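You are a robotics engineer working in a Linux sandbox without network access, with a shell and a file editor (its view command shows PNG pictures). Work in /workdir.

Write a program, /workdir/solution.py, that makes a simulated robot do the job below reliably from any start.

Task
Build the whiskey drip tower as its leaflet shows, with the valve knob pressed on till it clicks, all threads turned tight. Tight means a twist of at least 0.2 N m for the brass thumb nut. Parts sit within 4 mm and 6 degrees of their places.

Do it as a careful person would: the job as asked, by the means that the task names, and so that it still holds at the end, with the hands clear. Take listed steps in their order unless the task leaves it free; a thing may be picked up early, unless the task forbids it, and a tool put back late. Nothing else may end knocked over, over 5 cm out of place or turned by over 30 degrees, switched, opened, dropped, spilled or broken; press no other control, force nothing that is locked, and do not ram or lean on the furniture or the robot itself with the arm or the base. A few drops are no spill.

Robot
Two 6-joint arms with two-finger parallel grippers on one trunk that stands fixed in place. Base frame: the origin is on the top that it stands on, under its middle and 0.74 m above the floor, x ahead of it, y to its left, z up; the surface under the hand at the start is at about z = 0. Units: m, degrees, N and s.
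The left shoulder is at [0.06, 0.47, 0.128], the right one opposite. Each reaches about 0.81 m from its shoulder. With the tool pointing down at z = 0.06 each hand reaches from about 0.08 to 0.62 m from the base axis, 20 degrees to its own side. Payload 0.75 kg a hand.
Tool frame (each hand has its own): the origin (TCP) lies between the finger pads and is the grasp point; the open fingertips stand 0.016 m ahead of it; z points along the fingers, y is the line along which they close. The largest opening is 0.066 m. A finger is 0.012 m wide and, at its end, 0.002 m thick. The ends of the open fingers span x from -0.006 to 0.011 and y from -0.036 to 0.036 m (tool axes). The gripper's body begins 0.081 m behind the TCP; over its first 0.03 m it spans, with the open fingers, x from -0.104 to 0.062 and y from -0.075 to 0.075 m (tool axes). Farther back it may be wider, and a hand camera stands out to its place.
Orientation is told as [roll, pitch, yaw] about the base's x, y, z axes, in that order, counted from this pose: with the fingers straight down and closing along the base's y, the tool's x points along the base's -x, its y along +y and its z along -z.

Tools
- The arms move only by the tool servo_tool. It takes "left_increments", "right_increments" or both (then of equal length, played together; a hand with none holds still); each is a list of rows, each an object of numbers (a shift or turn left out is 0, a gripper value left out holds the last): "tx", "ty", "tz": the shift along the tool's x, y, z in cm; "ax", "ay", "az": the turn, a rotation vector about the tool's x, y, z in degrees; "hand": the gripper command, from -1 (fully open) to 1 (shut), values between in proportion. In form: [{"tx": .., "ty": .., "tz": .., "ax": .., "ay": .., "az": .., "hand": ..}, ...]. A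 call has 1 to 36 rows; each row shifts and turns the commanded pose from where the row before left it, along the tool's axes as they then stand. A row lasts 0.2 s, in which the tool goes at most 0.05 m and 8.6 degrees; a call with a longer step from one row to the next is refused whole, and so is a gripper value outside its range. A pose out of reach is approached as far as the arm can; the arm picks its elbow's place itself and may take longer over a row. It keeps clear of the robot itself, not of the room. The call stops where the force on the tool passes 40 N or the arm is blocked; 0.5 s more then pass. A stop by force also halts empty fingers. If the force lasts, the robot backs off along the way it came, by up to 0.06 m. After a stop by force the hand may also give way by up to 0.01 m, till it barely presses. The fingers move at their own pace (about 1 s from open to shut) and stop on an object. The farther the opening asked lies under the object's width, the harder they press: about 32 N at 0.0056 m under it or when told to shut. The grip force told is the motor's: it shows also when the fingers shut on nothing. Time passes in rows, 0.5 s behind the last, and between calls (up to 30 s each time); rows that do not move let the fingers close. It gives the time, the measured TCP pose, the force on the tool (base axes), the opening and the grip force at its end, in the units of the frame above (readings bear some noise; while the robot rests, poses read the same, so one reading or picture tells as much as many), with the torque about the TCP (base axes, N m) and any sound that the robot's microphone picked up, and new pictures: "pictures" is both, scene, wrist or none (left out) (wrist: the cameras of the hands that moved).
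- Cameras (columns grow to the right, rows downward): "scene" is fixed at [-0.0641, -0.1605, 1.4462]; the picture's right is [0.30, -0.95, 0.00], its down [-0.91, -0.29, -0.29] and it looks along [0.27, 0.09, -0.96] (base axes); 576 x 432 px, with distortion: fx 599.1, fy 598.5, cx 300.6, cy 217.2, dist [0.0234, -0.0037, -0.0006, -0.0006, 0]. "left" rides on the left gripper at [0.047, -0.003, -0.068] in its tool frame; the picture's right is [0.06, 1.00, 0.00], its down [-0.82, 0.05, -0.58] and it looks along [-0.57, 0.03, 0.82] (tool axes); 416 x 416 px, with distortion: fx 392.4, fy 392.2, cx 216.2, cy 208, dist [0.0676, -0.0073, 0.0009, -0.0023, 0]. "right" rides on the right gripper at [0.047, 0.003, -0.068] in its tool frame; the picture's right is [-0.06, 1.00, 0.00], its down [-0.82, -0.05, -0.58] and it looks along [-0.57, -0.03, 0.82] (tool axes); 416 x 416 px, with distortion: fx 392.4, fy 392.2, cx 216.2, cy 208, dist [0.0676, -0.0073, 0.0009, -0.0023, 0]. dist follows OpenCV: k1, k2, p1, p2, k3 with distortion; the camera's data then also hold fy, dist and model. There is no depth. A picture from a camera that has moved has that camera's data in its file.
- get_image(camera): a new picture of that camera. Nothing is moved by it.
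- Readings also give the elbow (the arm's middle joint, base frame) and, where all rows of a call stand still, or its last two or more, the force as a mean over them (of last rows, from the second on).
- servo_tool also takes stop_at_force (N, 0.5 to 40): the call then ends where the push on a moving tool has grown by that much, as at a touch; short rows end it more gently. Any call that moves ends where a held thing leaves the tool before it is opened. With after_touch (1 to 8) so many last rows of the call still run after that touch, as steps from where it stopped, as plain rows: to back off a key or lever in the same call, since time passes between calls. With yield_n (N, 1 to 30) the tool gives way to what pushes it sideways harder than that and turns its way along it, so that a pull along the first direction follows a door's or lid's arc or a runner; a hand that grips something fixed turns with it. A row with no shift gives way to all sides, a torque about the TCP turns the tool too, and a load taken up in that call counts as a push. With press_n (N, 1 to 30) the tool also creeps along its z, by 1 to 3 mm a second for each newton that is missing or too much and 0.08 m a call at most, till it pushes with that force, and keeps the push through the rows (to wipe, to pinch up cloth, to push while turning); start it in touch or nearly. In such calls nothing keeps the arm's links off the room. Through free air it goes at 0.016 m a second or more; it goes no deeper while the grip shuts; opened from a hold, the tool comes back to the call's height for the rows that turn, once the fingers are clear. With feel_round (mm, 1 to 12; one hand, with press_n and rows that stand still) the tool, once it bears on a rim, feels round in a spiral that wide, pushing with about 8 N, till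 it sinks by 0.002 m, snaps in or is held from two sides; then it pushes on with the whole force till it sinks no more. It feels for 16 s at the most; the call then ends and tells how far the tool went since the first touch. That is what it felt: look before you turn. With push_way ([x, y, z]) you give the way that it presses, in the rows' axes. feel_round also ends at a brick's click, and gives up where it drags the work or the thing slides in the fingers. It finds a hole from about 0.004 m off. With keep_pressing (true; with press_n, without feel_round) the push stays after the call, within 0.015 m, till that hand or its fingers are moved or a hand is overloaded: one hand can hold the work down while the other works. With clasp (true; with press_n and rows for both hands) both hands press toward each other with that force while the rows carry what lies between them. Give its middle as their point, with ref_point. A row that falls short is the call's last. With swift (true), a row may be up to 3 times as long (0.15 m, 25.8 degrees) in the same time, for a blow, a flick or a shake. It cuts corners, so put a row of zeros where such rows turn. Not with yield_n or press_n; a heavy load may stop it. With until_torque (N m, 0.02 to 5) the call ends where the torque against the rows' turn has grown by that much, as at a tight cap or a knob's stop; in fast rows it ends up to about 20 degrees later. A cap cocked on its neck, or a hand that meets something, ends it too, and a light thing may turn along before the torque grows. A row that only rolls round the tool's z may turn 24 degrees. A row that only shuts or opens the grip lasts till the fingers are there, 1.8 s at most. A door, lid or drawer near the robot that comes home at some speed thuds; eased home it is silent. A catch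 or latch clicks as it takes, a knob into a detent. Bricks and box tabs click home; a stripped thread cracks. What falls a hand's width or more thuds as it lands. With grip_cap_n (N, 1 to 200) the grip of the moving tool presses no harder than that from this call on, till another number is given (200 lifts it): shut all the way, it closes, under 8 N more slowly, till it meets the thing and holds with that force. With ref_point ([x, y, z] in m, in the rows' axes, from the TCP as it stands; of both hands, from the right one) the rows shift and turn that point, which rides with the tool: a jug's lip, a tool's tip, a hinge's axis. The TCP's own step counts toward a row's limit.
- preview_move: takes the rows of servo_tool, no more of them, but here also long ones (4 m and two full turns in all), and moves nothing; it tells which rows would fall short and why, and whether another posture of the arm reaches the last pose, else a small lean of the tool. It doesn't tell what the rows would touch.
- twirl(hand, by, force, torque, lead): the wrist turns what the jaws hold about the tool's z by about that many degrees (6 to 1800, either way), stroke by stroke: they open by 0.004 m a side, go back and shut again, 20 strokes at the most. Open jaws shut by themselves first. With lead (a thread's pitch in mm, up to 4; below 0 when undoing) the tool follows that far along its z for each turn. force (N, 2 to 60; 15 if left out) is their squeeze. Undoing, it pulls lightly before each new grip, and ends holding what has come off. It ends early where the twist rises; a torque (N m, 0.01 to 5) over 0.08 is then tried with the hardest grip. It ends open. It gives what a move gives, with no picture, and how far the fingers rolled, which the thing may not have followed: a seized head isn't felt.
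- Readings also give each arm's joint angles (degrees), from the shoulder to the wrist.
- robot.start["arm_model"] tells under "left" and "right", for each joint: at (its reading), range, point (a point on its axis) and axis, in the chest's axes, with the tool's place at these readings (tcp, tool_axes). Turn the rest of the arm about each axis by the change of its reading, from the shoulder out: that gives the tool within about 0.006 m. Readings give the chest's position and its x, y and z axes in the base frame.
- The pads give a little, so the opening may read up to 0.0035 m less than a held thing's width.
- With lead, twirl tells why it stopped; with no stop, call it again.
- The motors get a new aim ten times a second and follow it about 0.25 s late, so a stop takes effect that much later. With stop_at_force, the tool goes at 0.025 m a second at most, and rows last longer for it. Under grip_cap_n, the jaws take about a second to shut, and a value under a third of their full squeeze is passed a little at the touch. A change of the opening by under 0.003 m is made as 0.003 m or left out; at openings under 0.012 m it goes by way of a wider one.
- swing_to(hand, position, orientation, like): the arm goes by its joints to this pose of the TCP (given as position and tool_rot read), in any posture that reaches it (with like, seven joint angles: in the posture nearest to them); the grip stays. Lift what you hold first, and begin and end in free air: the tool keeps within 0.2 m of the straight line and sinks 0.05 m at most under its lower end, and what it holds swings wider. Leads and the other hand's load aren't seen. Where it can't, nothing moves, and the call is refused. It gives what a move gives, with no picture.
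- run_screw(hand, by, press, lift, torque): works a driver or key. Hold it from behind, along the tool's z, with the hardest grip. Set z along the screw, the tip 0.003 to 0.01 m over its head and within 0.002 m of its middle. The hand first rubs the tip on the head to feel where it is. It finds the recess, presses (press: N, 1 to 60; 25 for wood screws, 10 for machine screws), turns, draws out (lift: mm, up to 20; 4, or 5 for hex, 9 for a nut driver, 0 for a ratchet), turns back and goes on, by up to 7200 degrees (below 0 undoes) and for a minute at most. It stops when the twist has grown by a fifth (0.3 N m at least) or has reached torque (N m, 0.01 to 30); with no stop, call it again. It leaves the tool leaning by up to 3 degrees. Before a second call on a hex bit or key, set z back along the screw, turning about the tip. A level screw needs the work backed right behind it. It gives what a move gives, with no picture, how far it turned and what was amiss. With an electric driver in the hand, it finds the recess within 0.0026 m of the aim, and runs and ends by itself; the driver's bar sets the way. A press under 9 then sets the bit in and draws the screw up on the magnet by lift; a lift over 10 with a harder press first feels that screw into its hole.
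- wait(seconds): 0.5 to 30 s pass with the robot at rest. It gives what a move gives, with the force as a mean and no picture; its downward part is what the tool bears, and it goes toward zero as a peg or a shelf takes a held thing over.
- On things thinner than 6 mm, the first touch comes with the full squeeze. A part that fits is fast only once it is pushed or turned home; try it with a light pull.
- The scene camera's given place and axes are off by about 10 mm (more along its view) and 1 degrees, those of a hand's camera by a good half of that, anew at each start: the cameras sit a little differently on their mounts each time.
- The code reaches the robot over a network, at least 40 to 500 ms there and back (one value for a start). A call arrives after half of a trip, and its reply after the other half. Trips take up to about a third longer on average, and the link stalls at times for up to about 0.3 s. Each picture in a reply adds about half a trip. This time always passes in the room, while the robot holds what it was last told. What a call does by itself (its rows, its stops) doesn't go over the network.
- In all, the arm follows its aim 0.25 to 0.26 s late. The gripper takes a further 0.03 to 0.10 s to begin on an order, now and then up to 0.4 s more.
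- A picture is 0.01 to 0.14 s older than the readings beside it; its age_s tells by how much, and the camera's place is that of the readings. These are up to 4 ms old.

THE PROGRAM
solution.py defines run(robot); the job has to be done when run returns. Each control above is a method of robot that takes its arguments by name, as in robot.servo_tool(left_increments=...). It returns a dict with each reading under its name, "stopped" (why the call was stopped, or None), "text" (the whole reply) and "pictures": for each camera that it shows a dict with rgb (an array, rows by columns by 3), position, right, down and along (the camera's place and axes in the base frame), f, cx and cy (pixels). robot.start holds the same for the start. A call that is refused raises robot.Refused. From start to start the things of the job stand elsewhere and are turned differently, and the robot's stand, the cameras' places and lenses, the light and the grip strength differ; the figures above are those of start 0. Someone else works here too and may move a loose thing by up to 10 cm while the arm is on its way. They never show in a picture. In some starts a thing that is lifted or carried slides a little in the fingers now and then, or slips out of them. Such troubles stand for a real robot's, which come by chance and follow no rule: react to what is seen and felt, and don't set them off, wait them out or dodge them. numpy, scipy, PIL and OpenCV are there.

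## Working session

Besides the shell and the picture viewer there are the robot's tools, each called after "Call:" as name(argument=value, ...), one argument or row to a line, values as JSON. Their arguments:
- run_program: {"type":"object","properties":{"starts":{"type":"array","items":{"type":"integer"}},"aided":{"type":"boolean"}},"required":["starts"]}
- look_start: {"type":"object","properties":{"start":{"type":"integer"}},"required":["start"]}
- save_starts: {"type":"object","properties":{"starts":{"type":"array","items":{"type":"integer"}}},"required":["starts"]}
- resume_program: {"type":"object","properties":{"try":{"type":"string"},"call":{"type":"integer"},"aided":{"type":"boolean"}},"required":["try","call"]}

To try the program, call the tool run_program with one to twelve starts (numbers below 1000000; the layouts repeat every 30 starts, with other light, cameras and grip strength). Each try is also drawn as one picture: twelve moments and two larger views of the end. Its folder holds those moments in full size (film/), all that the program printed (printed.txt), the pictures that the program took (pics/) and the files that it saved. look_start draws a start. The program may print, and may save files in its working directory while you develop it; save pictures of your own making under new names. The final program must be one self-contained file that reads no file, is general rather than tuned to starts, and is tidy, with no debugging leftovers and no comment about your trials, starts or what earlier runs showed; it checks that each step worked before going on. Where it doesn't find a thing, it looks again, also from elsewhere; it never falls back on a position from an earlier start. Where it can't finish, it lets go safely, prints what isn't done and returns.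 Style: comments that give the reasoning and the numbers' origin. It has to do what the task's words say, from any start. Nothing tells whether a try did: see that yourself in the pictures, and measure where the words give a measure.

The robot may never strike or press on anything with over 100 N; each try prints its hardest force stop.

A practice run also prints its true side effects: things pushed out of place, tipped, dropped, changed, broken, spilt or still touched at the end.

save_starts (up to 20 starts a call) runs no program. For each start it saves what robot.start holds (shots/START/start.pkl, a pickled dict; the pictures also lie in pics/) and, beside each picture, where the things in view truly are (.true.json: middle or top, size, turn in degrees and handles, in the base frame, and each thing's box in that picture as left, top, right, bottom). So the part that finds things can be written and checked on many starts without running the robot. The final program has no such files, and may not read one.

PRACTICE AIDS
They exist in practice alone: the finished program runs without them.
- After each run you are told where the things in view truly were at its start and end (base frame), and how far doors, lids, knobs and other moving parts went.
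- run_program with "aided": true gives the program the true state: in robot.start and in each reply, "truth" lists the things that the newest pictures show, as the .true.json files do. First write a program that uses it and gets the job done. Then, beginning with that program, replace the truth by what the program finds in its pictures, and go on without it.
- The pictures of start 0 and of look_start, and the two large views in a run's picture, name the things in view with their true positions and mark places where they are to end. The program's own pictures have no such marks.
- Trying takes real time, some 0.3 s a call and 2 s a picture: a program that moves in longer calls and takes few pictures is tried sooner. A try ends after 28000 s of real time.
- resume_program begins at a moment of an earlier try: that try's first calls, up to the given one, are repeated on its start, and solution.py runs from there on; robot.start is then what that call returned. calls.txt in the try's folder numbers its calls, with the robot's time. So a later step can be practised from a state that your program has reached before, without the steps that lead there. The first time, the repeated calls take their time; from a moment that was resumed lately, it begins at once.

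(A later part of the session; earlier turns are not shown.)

Call:
run_program(
  starts=[245,246,250,253,257,258,259,262,271,272],
)

```text
start 245: the program ran to its end; ended at 3637 s after 1746 calls; force stops 0; side effects: none; picture: runs/057_start245/film.png
truly, at the start (base frame, m): tower foot middle [0.378, 0.007, 0.125], turned -106.0 degrees; catch flask middle [0.107, -0.187, 0.034], turned 20.0 degrees; short copper spacer middle [0.275, 0.175, 0.052], turned -90.0 degrees; long black spacer middle [0.325, 0.2, 0.062], turned -90.0 degrees; short copper spacer middle [0.275, 0.225, 0.052], turned -90.0 degrees; long black spacer middle [0.325, 0.25, 0.062], turned -90.0 degrees; short copper spacer middle [0.275, 0.275, 0.052], turned -90.0 degrees; long black spacer middle [0.325, 0.3, 0.062], turned -90.0 degrees; walnut tower deck middle [0.458, 0.366, 0.024], turned -90.0 degrees; walnut tower deck middle [0.458, 0.214, 0.024], turned -90.0 degrees; clear spice jar middle [0.226, 0.045, 0.035], turned 105.0 degrees; stem filter middle [0.449, -0.2, 0.047], turned -165.0 degrees; spice basket middle [0.442, -0.482, 0.028], turned -175.0 degrees; drip spreader middle [0.119, -0.049, 0.008], turned 119.0 degrees; amber whiskey tank middle [0.566, -0.351, 0.041], turned -170.0 degrees; valve rod middle [0.49, -0.27, 0.057], turned -90.0 degrees
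truly, at the end (base frame, m): tower foot middle [0.381, -0.002, 0.125], turned -110.0 degrees; catch flask middle [0.376, 0.0, 0.052], turned -46.0 degrees; short copper spacer middle [0.359, 0.066, 0.062], turned -130.0 degrees; long black spacer middle [0.359, 0.066, 0.168], turned -117.0 degrees; short copper spacer middle [0.32, -0.038, 0.062], turned -141.0 degrees; long black spacer middle [0.32, -0.038, 0.168], turned -165.0 degrees; walnut tower deck middle [0.383, -0.002, 0.11], turned -110.0 degrees; walnut tower deck middle [0.384, -0.002, 0.226], turned -110.0 degrees; clear spice jar middle [0.377, 0.002, 0.127], turned 137.0 degrees; spice basket middle [0.376, 0.002, 0.15], turned -89.0 degrees; drip spreader middle [0.377, 0.001, 0.186], turned 69.0 degrees; amber whiskey tank middle [0.377, 0.001, 0.249], turned -108.0 degrees; valve rod middle [0.376, 0.0, 0.268], turned -75.0 degrees; tank lid middle [0.376, 0.0, 0.292], turned 161.0 degrees; brass thumb nut middle [0.32, -0.038, 0.237], turned -53.0 degrees; brass thumb nut middle [0.428, -0.019, 0.237], turned 99.0 degrees
The drip tower is built.

start 246: the program ran to its end; ended at 4139 s after 1918 calls; force stops 0; side effects: none; picture: runs/057_start246/film.png
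truly, at the start (base frame, m): tower foot middle [0.411, 0.016, 0.125], turned -77.0 degrees; catch flask middle [0.2, 0.033, 0.034], turned 88.0 degrees; short copper spacer middle [0.269, 0.194, 0.052], turned -90.0 degrees; long black spacer middle [0.319, 0.219, 0.062], turned -90.0 degrees; short copper spacer middle [0.269, 0.244, 0.052], turned -90.0 degrees; long black spacer middle [0.319, 0.269, 0.062], turned -90.0 degrees; short copper spacer middle [0.269, 0.294, 0.052], turned -90.0 degrees; long black spacer middle [0.319, 0.319, 0.062], turned -90.0 degrees; walnut tower deck middle [0.451, 0.386, 0.024], turned -90.0 degrees; walnut tower deck middle [0.451, 0.234, 0.024], turned -90.0 degrees; clear spice jar middle [0.297, -0.439, 0.035], turned -88.0 degrees; stem filter middle [0.553, -0.272, 0.045], turned -108.0 degrees; spice basket middle [0.259, -0.065, 0.028], turned 50.0 degrees; drip spreader middle [0.286, -0.309, 0.016], turned -42.0 degrees; amber whiskey tank middle [0.502, -0.335, 0.037], turned -155.0 degrees; valve rod middle [0.49, -0.27, 0.057], turned -90.0 degrees
truly, at the end (base frame, m): tower foot middle [0.413, 0.019, 0.125], turned -76.0 degrees; short copper spacer middle [0.356, 0.061, 0.062], turned -119.0 degrees; long black spacer middle [0.356, 0.062, 0.168], turned -103.0 degrees; short copper spacer middle [0.383, -0.045, 0.062], turned -136.0 degrees; long black spacer middle [0.382, -0.045, 0.168], turned 171.0 degrees; walnut tower deck middle [0.416, 0.019, 0.11], turned -76.0 degrees; walnut tower deck middle [0.415, 0.02, 0.226], turned -76.0 degrees; clear spice jar middle [0.408, 0.017, 0.127], turned 92.0 degrees; spice basket middle [0.409, 0.018, 0.15], turned 56.0 degrees; amber whiskey tank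 middle [0.407, 0.019, 0.249], turned -69.0 degrees; tank lid middle [0.408, 0.02, 0.292], turned 140.0 degrees; brass thumb nut middle [0.382, -0.045, 0.237], turned 167.0 degrees; brass thumb nut middle [0.356, 0.061, 0.237], turned -163.0 degrees; brass thumb nut middle [0.461, 0.031, 0.237], turned 122.0 degrees; valve knob middle [0.408, 0.021, 0.313], turned -48.0 degrees; tower frame board middle [0.384, 0.31, 0.017], turned -90.0 degrees
The drip tower is built.

start 250: the program ran to its end; ended at 3899 s after 1839 calls; force stops 0; side effects: none; picture: runs/057_start250/film.png
truly, at the start (base frame, m): tower foot middle [0.381, 0.017, 0.125], turned -92.0 degrees; catch flask middle [0.311, -0.13, 0.042], turned -170.0 degrees; short copper spacer middle [0.275, 0.175, 0.052], turned -90.0 degrees; long black spacer middle [0.325, 0.2, 0.062], turned -90.0 degrees; short copper spacer middle [0.275, 0.225, 0.052], turned -90.0 degrees; long black spacer middle [0.325, 0.25, 0.062], turned -90.0 degrees; short copper spacer middle [0.275, 0.275, 0.052], turned -90.0 degrees; long black spacer middle [0.325, 0.3, 0.062], turned -90.0 degrees; walnut tower deck middle [0.458, 0.366, 0.024], turned -90.0 degrees; walnut tower deck middle [0.458, 0.214, 0.024], turned -90.0 degrees; clear spice jar middle [0.143, -0.053, 0.035], turned 163.0 degrees; stem filter middle [0.53, -0.387, 0.047], turned -3.0 degrees; spice basket middle [0.44, -0.352, 0.036], turned 179.0 degrees; drip spreader middle [0.217, -0.35, 0.012], turned -71.0 degrees; amber whiskey tank middle [0.119, -0.183, 0.041], turned 23.0 degrees; valve rod middle [0.49, -0.27, 0.057], turned -90.0 degrees
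truly, at the end (base frame, m): tower foot middle [0.385, 0.02, 0.125], turned -90.0 degrees; short copper spacer middle [0.341, 0.075, 0.062], turned -110.0 degrees; long black spacer middle [0.34, 0.076, 0.168], turned -113.0 degrees; short copper spacer middle [0.339, -0.035, 0.062], turned -152.0 degrees; long black spacer middle [0.34, -0.034, 0.168], turned -147.0 degrees; walnut tower deck middle [0.388, 0.021, 0.11], turned -90.0 degrees; walnut tower deck middle [0.387, 0.021, 0.226], turned -90.0 degrees; amber whiskey tank middle [0.38, 0.02, 0.249], turned 60.0 degrees; valve rod middle [0.38, 0.02, 0.268], turned -99.0 degrees; tank lid middle [0.38, 0.02, 0.292], turned -59.0 degrees; brass thumb nut middle [0.34, -0.035, 0.237], turned -135.0 degrees; brass thumb nut middle [0.34, 0.075, 0.237], turned -27.0 degrees; brass thumb nut middle [0.435, 0.02, 0.237], turned -48.0 degrees; valve knob middle [0.381, 0.02, 0.313], turned -133.0 degrees; tower frame board middle [0.39, 0.29, 0.017], turned -90.0 degrees; tower glass board middle [0.39, -0.27, 0.016], turned -90.0 degrees
The drip tower is built.

start 253: the program ran to its end; ended at 3510 s after 1809 calls; force stops 0; side effects: none; picture: runs/057_start253/film.png
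truly, at the start (base frame, m): tower foot middle [0.238, 0.003, 0.125], turned 79.0 degrees; catch flask middle [0.413, -0.337, 0.042], turned -120.0 degrees; short copper spacer middle [0.275, 0.175, 0.052], turned -90.0 degrees; long black spacer middle [0.325, 0.2, 0.062], turned -90.0 degrees; short copper spacer middle [0.275, 0.225, 0.052], turned -90.0 degrees; long black spacer middle [0.325, 0.25, 0.062], turned -90.0 degrees; short copper spacer middle [0.275, 0.275, 0.052], turned -90.0 degrees; walnut tower deck middle [0.458, 0.366, 0.024], turned -90.0 degrees; walnut tower deck middle [0.458, 0.214, 0.024], turned -90.0 degrees; clear spice jar middle [0.423, 0.027, 0.035], turned -8.0 degrees; stem filter middle [0.322, -0.178, 0.047], turned -43.0 degrees; spice basket middle [0.249, -0.438, 0.033], turned -156.0 degrees; drip spreader middle [0.399, -0.473, 0.008], turned -131.0 degrees; amber whiskey tank middle [0.599, -0.437, 0.041], turned -10.0 degrees; valve rod middle [0.49, -0.27, 0.057], turned -90.0 degrees; tank lid middle [0.55, -0.306, 0.015], turned -117.0 degrees
truly, at the end (base frame, m): tower foot middle [0.24, 0.003, 0.125], turned 81.0 degrees; catch flask middle [0.246, 0.002, 0.052], turned -26.0 degrees; short copper spacer middle [0.192, 0.011, 0.062], turned -132.0 degrees; long black spacer middle [0.192, 0.011, 0.168], turned -137.0 degrees; short copper spacer middle [0.276, -0.058, 0.062], turned -115.0 degrees; short copper spacer middle [0.294, 0.051, 0.062], turned 73.0 degrees; long black spacer middle [0.294, 0.05, 0.168], turned 129.0 degrees; walnut tower deck middle [0.239, 0.003, 0.11], turned 81.0 degrees; walnut tower deck middle [0.239, 0.003, 0.226], turned 81.0 degrees; clear spice jar middle [0.247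, 0.002, 0.127], turned 48.0 degrees; spice basket middle [0.246, 0.001, 0.15], turned -16.0 degrees; drip spreader middle [0.247, 0.001, 0.186], turned 67.0 degrees; amber whiskey tank middle [0.246, 0.002, 0.249], turned 85.0 degrees; valve rod middle [0.245, 0.002, 0.268], turned -39.0 degrees; tank lid middle [0.246, 0.003, 0.292], turned -44.0 degrees; brass thumb nut middle [0.276, -0.058, 0.237], turned -81.0 degrees
The drip tower is built.

start 257: the program ran to its end; ended at 3719 s after 1797 calls; force stops 0; side effects: none; picture: runs/057_start257/film.png
truly, at the start (base frame, m): tower foot middle [0.434, -0.049, 0.125], turned -92.0 degrees; catch flask middle [0.658, -0.323, 0.034], turned 29.0 degrees; short copper spacer middle [0.262, 0.107, 0.052], turned -89.0 degrees; long black spacer middle [0.312, 0.133, 0.062], turned -89.0 degrees; short copper spacer middle [0.261, 0.157, 0.052], turned -89.0 degrees; long black spacer middle [0.31, 0.183, 0.062], turned -89.0 degrees; short copper spacer middle [0.26, 0.207, 0.052], turned -89.0 degrees; long black spacer middle [0.309, 0.233, 0.062], turned -89.0 degrees; walnut tower deck middle [0.441, 0.302, 0.024], turned -89.0 degrees; walnut tower deck middle [0.444, 0.15, 0.024], turned -89.0 degrees; clear spice jar middle [0.485, -0.261, 0.043], turned -157.0 degrees; stem filter middle [0.497, -0.366, 0.047], turned -174.0 degrees; spice basket middle [0.243, -0.072, 0.028], turned -34.0 degrees; drip spreader middle [0.261, -0.396, 0.016], turned 86.0 degrees; amber whiskey tank middle [0.144, -0.272, 0.041], turned 79.0 degrees; valve rod middle [0.49, -0.32, 0.057], turned -90.0 degrees
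truly, at the end (base frame, m): tower foot middle [0.44, -0.058, 0.125], turned -98.0 degrees; short copper spacer middle [0.403, 0.003, 0.062], turned -121.0 degrees; long black spacer middle [0.388, -0.105, 0.168], turned -133.0 degrees; short copper spacer middle [0.388, -0.106, 0.062], turned -141.0 degrees; long black spacer middle [0.403, 0.003, 0.168], turned -82.0 degrees; walnut tower deck middle [0.443, -0.057, 0.11], turned -98.0 degrees; walnut tower deck middle [0.443, -0.058, 0.226], turned -98.0 degrees; clear spice jar middle [0.435, -0.057, 0.127], turned -135.0 degrees; amber whiskey tank middle [0.436, -0.057, 0.249], turned 146.0 degrees; valve rod middle [0.436, -0.057, 0.268], turned -46.0 degrees; tank lid middle [0.435, -0.057, 0.292], turned 38.0 degrees; brass thumb nut middle [0.403, 0.003, 0.237], turned 27.0 degrees; brass thumb nut middle [0.49, -0.064, 0.237], turned 148.0 degrees; brass thumb nut middle [0.388, -0.106, 0.237], turned 11.0 degrees; valve knob middle [0.435, -0.058, 0.313], turned -4.0 degrees; tower glass board middle [0.39, -0.32, 0.016], turned -90.0 degrees
The drip tower is built.

start 258: the program ran to its end; ended at 3498 s after 1693 calls; force stops 0; side effects: none; picture: runs/057_start258/film.png
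truly, at the start (base frame, m): tower foot middle [0.387, 0.015, 0.125], turned -86.0 degrees; catch flask middle [0.183, -0.052, 0.034], turned 173.0 degrees; short copper spacer middle [0.265, 0.227, 0.052], turned -91.0 degrees; long black spacer middle [0.315, 0.251, 0.062], turned -91.0 degrees; short copper spacer middle [0.266, 0.277, 0.052], turned -91.0 degrees; long black spacer middle [0.317, 0.301, 0.062], turned -91.0 degrees; short copper spacer middle [0.267, 0.327, 0.052], turned -91.0 degrees; walnut tower deck middle [0.452, 0.414, 0.024], turned -91.0 degrees; walnut tower deck middle [0.448, 0.262, 0.024], turned -91.0 degrees; clear spice jar middle [0.447, -0.19, 0.043], turned 114.0 degrees; stem filter middle [0.564, -0.389, 0.043], turned 103.0 degrees; spice basket middle [0.246, -0.331, 0.036], turned 20.0 degrees; drip spreader middle [0.481, -0.375, 0.016], turned -165.0 degrees; amber whiskey tank middle [0.226, -0.474, 0.041], turned -143.0 degrees; valve rod middle [0.49, -0.27, 0.057], turned -90.0 degrees; tank lid middle [0.251, -0.229, 0.018], turned -60.0 degrees
truly, at the end (base frame, m): tower foot middle [0.388, 0.016, 0.125], turned -85.0 degrees; catch flask middle [0.382, 0.017, 0.052], turned -177.0 degrees; short copper spacer middle [0.438, 0.021, 0.062], turned 158.0 degrees; long black spacer middle [0.438, 0.021, 0.168], turned 163.0 degrees; short copper spacer middle [0.338, 0.067, 0.062], turned -133.0 degrees; long black spacer middle [0.338, 0.067, 0.168], turned -126.0 degrees; short copper spacer middle [0.348, -0.043, 0.062], turned -154.0 degrees; long black spacer middle [0.348, -0.042, 0.168], turned 145.0 degrees; walnut tower deck middle [0.389, 0.017, 0.226], turned -85.0 degrees; walnut tower deck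 middle [0.391, 0.016, 0.11], turned -85.0 degrees; clear spice jar middle [0.384, 0.015, 0.127], turned 142.0 degrees; spice basket middle [0.385, 0.016, 0.15], turned -79.0 degrees; drip spreader middle [0.385, 0.015, 0.186], turned -137.0 degrees; amber whiskey tank middle [0.383, 0.016, 0.249], turned 20.0 degrees; valve rod middle [0.384, 0.016, 0.268], turned -93.0 degrees; tank lid middle [0.384, 0.016, 0.292], turned 3.0 degrees
The drip tower is built.

start 259: the program ran to its end; ended at 3223 s after 1616 calls; force stops 0; side effects: none; picture: runs/057_start259/film.png
truly, at the start (base frame, m): tower foot middle [0.358, 0.013, 0.125], turned -100.0 degrees; catch flask middle [0.158, -0.165, 0.034], turned -126.0 degrees; long black spacer middle [0.325, 0.2, 0.062], turned -90.0 degrees; short copper spacer middle [0.275, 0.225, 0.052], turned -90.0 degrees; long black spacer middle [0.325, 0.25, 0.062], turned -90.0 degrees; short copper spacer middle [0.275, 0.275, 0.052], turned -90.0 degrees; long black spacer middle [0.325, 0.3, 0.062], turned -90.0 degrees; walnut tower deck middle [0.458, 0.366, 0.024], turned -90.0 degrees; walnut tower deck middle [0.458, 0.214, 0.024], turned -90.0 degrees; clear spice jar middle [0.329, -0.211, 0.043], turned -92.0 degrees; stem filter middle [0.165, -0.032, 0.039], turned 49.0 degrees; spice basket middle [0.228, -0.268, 0.034], turned -6.0 degrees; drip spreader middle [0.293, -0.412, 0.016], turned -27.0 degrees; amber whiskey tank middle [0.604, -0.348, 0.041], turned -108.0 degrees; valve rod middle [0.49, -0.27, 0.057], turned -90.0 degrees; tank lid middle [0.403, -0.413, 0.018], turned -37.0 degrees
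truly, at the end (base frame, m): tower foot middle [0.363, 0.015, 0.125], turned -103.0 degrees; catch flask middle [0.358, 0.015, 0.052], turned -137.0 degrees; short copper spacer middle [0.412, 0.003, 0.062], turned 157.0 degrees; long black spacer middle [0.412, 0.004, 0.168], turned -176.0 degrees; short copper spacer middle [0.332, 0.079, 0.062], turned -115.0 degrees; long black spacer middle [0.332, 0.079, 0.168], turned -119.0 degrees; long black spacer middle [0.306, -0.028, 0.168], turned -163.0 degrees; walnut tower deck middle [0.366, 0.015, 0.11], turned -103.0 degrees; walnut tower deck middle [0.366, 0.015, 0.226], turned -103.0 degrees; clear spice jar middle [0.359, 0.015, 0.127], turned -37.0 degrees; stem filter middle [0.358, 0.016, 0.157], turned 27.0 degrees; spice basket middle [0.359, 0.015, 0.15], turned -153.0 degrees; drip spreader middle [0.358, 0.016, 0.186], turned 28.0 degrees; amber whiskey tank middle [0.358, 0.017, 0.249], turned -45.0 degrees; valve rod middle [0.358, 0.016, 0.268], turned -34.0 degrees; tank lid middle [0.358, 0.016, 0.292], turned 53.0 degrees
The drip tower is built.

start 262: the program ran to its end; ended at 3479 s after 1674 calls; force stops 0; side effects: none; picture: runs/057_start262/film.png
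truly, at the start (base frame, m): tower foot middle [0.244, -0.003, 0.125], turned 1.0 degrees; catch flask middle [0.207, -0.159, 0.042], turned 147.0 degrees; short copper spacer middle [0.225, 0.175, 0.052], turned -90.0 degrees; long black spacer middle [0.275, 0.2, 0.062], turned -90.0 degrees; short copper spacer middle [0.225, 0.225, 0.052], turned -90.0 degrees; long black spacer middle [0.275, 0.25, 0.062], turned -90.0 degrees; short copper spacer middle [0.225, 0.275, 0.052], turned -90.0 degrees; long black spacer middle [0.275, 0.3, 0.062], turned -90.0 degrees; walnut tower deck middle [0.408, 0.366, 0.024], turned -90.0 degrees; walnut tower deck middle [0.408, 0.214, 0.024], turned -90.0 degrees; clear spice jar middle [0.309, -0.411, 0.043], turned -101.0 degrees; stem filter middle [0.504, -0.281, 0.044], turned 81.0 degrees; spice basket middle [0.387, -0.147, 0.036], turned -72.0 degrees; drip spreader middle [0.173, -0.382, 0.013], turned -96.0 degrees; amber whiskey tank middle [0.594, -0.328, 0.041], turned 111.0 degrees; valve rod middle [0.44, -0.27, 0.057], turned -90.0 degrees
truly, at the end (base frame, m): tower foot middle [0.246, -0.005, 0.125], turned 0.0 degrees; short copper spacer middle [0.246, 0.045, 0.062], turned -115.0 degrees; long black spacer middle [0.245, 0.045, 0.168], turned -113.0 degrees; short copper spacer middle [0.191, -0.051, 0.062], turned -155.0 degrees; long black spacer middle [0.19, -0.05, 0.168], turned -172.0 degrees; walnut tower deck middle [0.245, -0.002, 0.11], turned 0.0 degrees; walnut tower deck middle [0.246, -0.003, 0.226], turned 0.0 degrees; amber whiskey tank middle [0.245, -0.011, 0.249], turned -173.0 degrees; valve rod middle [0.244, -0.011, 0.268], turned -30.0 degrees; tank lid middle [0.244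, -0.012, 0.292], turned 108.0 degrees; brass thumb nut middle [0.191, -0.05, 0.237], turned -3.0 degrees; brass thumb nut middle [0.301, -0.05, 0.237], turned -100.0 degrees; brass thumb nut middle [0.246, 0.045, 0.237], turned 168.0 degrees; valve knob middle [0.243, -0.012, 0.313], turned -177.0 degrees; tower frame board middle [0.34, 0.29, 0.017], turned -90.0 degrees; tower glass board middle [0.34, -0.27, 0.016], turned -90.0 degrees
The drip tower is built.

start 271: the program ran to its end; ended at 4091 s after 1714 calls; force stops 0; side effects: none; picture: runs/057_start271/film.png
truly, at the start (base frame, m): tower foot middle [0.36, -0.059, 0.125], turned 89.0 degrees; catch flask middle [0.196, -0.179, 0.042], turned 159.0 degrees; short copper spacer middle [0.225, 0.125, 0.052], turned -90.0 degrees; long black spacer middle [0.275, 0.15, 0.062], turned -90.0 degrees; short copper spacer middle [0.225, 0.175, 0.052], turned -90.0 degrees; long black spacer middle [0.275, 0.2, 0.062], turned -90.0 degrees; short copper spacer middle [0.225, 0.225, 0.052], turned -90.0 degrees; long black spacer middle [0.275, 0.25, 0.062], turned -90.0 degrees; walnut tower deck middle [0.408, 0.316, 0.024], turned -90.0 degrees; walnut tower deck middle [0.408, 0.164, 0.024], turned -90.0 degrees; clear spice jar middle [0.396, -0.255, 0.043], turned 51.0 degrees; stem filter middle [0.265, -0.51, 0.039], turned -141.0 degrees; spice basket middle [0.257, -0.342, 0.036], turned 89.0 degrees; drip spreader middle [0.529, -0.442, 0.008], turned 86.0 degrees; amber whiskey tank middle [0.13, -0.033, 0.041], turned 114.0 degrees; valve rod middle [0.431, -0.319, 0.057], turned -90.0 degrees
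truly, at the end (base frame, m): tower foot middle [0.362, -0.061, 0.125], turned 88.0 degrees; short copper spacer middle [0.313, -0.059, 0.062], turned -123.0 degrees; long black spacer middle [0.406, -0.118, 0.168], turned -145.0 degrees; long black spacer middle [0.313, -0.059, 0.168], turned -74.0 degrees; walnut tower deck middle [0.361, -0.061, 0.11], turned 88.0 degrees; walnut tower deck middle [0.361, -0.061, 0.226], turned 88.0 degrees; amber whiskey tank middle [0.367, -0.061, 0.249], turned 71.0 degrees; valve rod middle [0.367, -0.061, 0.268], turned -53.0 degrees; tank lid middle [0.366, -0.061, 0.292], turned -127.0 degrees; brass thumb nut middle [0.405, -0.118, 0.237], turned 139.0 degrees; brass thumb nut middle [0.409, -0.008, 0.237], turned -128.0 degrees; brass thumb nut middle [0.312, -0.059, 0.237], turned -158.0 degrees; valve knob middle [0.366, -0.061, 0.313], turned 85.0 degrees; tower glass board middle [0.331, -0.319, 0.016], turned -90.0 degrees; tower frame board middle [0.34, 0.24, 0.017], turned -90.0 degrees
The drip tower is built.

start 272: the program ran to its end; ended at 3257 s after 1690 calls; force stops 0; side effects: none; picture: runs/057_start272/film.png
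truly, at the start (base frame, m): tower foot middle [0.369, -0.007, 0.125], turned -94.0 degrees; catch flask middle [0.294, -0.273, 0.042], turned -168.0 degrees; short copper spacer middle [0.275, 0.175, 0.052], turned -90.0 degrees; long black spacer middle [0.325, 0.2, 0.062], turned -90.0 degrees; short copper spacer middle [0.275, 0.225, 0.052], turned -90.0 degrees; long black spacer middle [0.325, 0.25, 0.062], turned -90.0 degrees; short copper spacer middle [0.275, 0.275, 0.052], turned -90.0 degrees; long black spacer middle [0.325, 0.3, 0.062], turned -90.0 degrees; walnut tower deck middle [0.458, 0.366, 0.024], turned -90.0 degrees; walnut tower deck middle [0.458, 0.214, 0.024], turned -90.0 degrees; clear spice jar middle [0.194, -0.01, 0.035], turned 159.0 degrees; stem filter middle [0.557, -0.354, 0.044], turned -114.0 degrees; spice basket middle [0.184, -0.099, 0.028], turned 10.0 degrees; drip spreader middle [0.221, -0.38, 0.013], turned -133.0 degrees; amber whiskey tank middle [0.198, -0.274, 0.041], turned 42.0 degrees; valve rod middle [0.49, -0.27, 0.057], turned -90.0 degrees
truly, at the end (base frame, m): tower foot middle [0.374, -0.013, 0.125], turned -99.0 degrees; short copper spacer middle [0.338, 0.048, 0.062], turned -122.0 degrees; long black spacer middle [0.338, 0.048, 0.168], turned -120.0 degrees; short copper spacer middle [0.322, -0.061, 0.062], turned -151.0 degrees; long black spacer middle [0.321, -0.061, 0.168], turned -151.0 degrees; walnut tower deck middle [0.377, -0.014, 0.11], turned -99.0 degrees; walnut tower deck middle [0.377, -0.013, 0.226], turned -99.0 degrees; clear spice jar middle [0.37, -0.011, 0.127], turned 157.0 degrees; amber whiskey tank middle [0.368, -0.012, 0.249], turned 107.0 degrees; valve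 rod middle [0.367, -0.013, 0.268], turned -62.0 degrees; tank lid middle [0.368, -0.013, 0.292], turned 124.0 degrees; brass thumb nut middle [0.338, 0.048, 0.237], turned -53.0 degrees; brass thumb nut middle [0.321, -0.061, 0.237], turned 110.0 degrees; brass thumb nut middle [0.423, -0.021, 0.237], turned 69.0 degrees; valve knob middle [0.367, -0.013, 0.313], turned 108.0 degrees; tower frame board middle [0.39, 0.29, 0.017], turned -90.0 degrees
The drip tower is built.
```

```bash
cd /workdir; for d in runs/057_start*; do echo $d $(tail -1 $d/calls.txt | cut -d' ' -f1-2) : $(grep wait $d/calls.txt | cut -d' ' -f2); done; ls runs/057_start245 runs/057_start245/film; python3 - <<'E'
import cv2,glob,numpy as np
im=cv2.imread('runs/057_start245/film.png');print(im.shape)
E
```

```text
runs/057_start245 1746 3637.1 : 3632.8
runs/057_start246 1918 4138.4 : 938.5 1252.9 1473.0 4104.2 4131.8
runs/057_start250 1839 3898.9 : 752.6 3894.5
runs/057_start253 1809 3509.6 : 581.2 1659.5 3504.7
runs/057_start257 1797 3718.5 : 3714.4
runs/057_start258 1693 3498.2 : 3494.0
runs/057_start259 1616 3222.8 : 3218.6
runs/057_start262 1674 3478.6 : 590.8 3134.1 3473.2
runs/057_start271 1714 4090.9 : 4085.9
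runs/057_start272 1690 3256.9 : 3249.3
runs/057_start245:
calls.txt
film
film.png
pics
printed.txt
solution.py

runs/057_start245/film:
00_0s.png
01_74s.png
02_145s.png
03_321s.png
04_630s.png
05_965s.png
06_1198s.png
07_1640s.png
08_2242s.png
09_2905s.png
10_3225s.png
11_3637s.png
(1000, 1280, 3)
```

View /workdir/runs/057_start257/film.png

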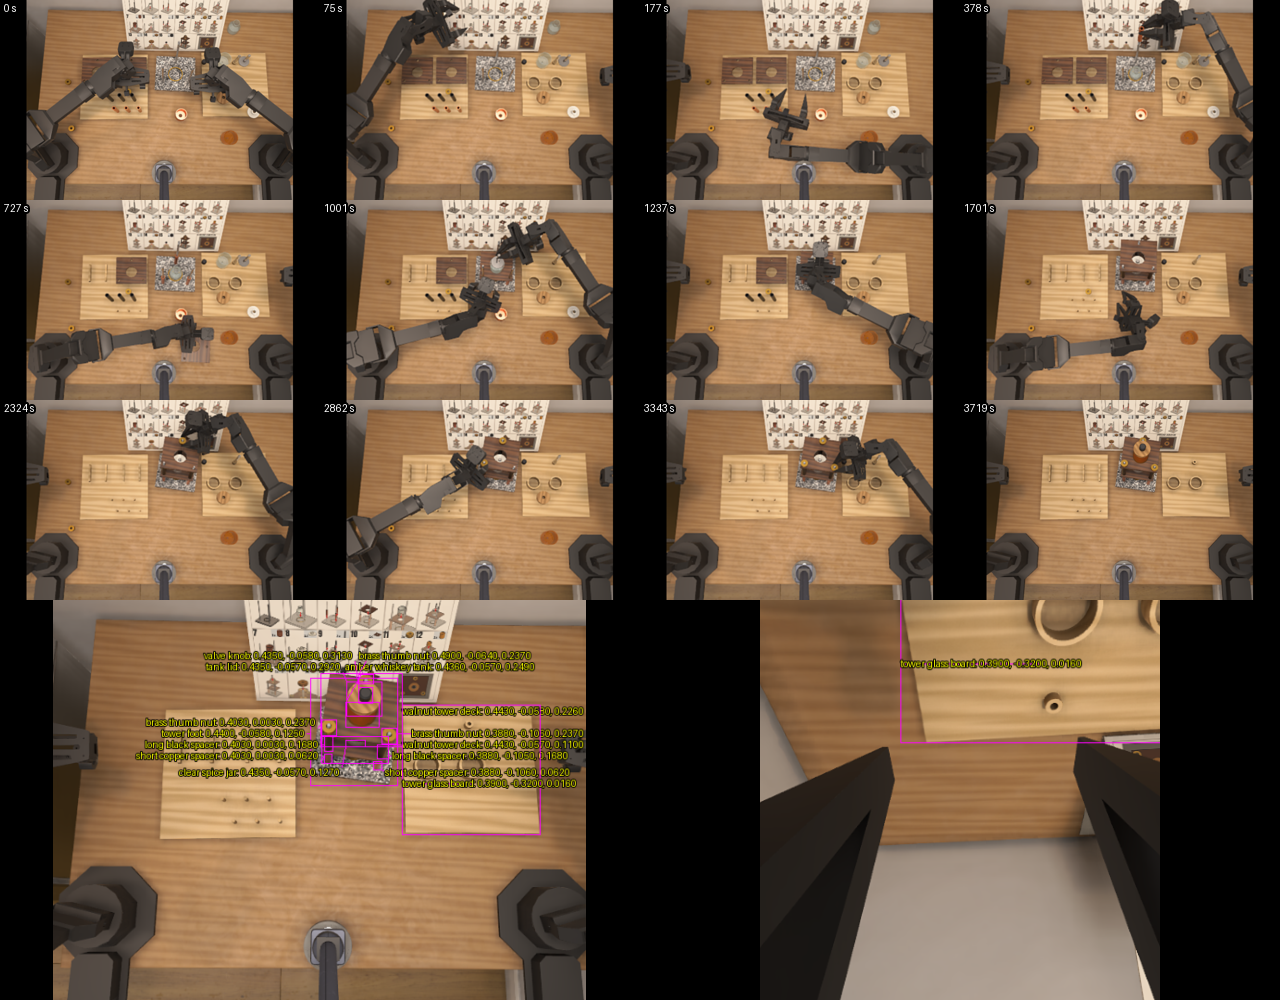

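```bash
cd /workdir; python3 - <<'E'
import cv2,glob,numpy as np,os
ims=[]
for r in sorted(glob.glob('runs/057_start*')):
    im=cv2.imread(sorted(glob.glob(r+'/film/*.png'))[-1]);im=cv2.resize(im,(480,360),interpolation=cv2.INTER_AREA);cv2.putText(im,r[-3:],(4,18),0,.6,(0,255,255),2);ims.append(im)
ims+=[ims[0]*0]*2
cv2.imwrite('v/ends057.png',np.vstack([np.hstack(ims[i:i+4]) for i in (0,4,8)]))
rows=[]
for r in sorted(glob.glob('runs/057_start*')):
    L=[l.split() for l in open(r+'/calls.txt')]
    calls=[(int(l[0]),float(l[1])) for l in L if 'get_image' in l]
    fs=sorted(glob.glob(r+'/pics/*.png'),key=lambda f:int(os.path.basename(f).split('_')[0]))[-len(calls):]
    for t in [float(l[1]) for l in L if 'wait' in l][:-1]:
        k=sum(c[1]<t for c in calls);row=[]
        for i in range(k-4,k+5):
            if i>=len(fs): row.append(row[0]*0);continue
            im=cv2.resize(cv2.imread(fs[i]),(208,208),interpolation=cv2.INTER_AREA);cv2.putText(im,'%s %.0fs %s'%(r[-3:],calls[i][1],'after' if i>=k else ''),(2,12),0,.42,(0,255,255),1);row.append(im)
        rows.append(np.hstack(row))
cv2.imwrite('v/troubles057.png',np.vstack(rows))
E
```

```text
(no output)
```

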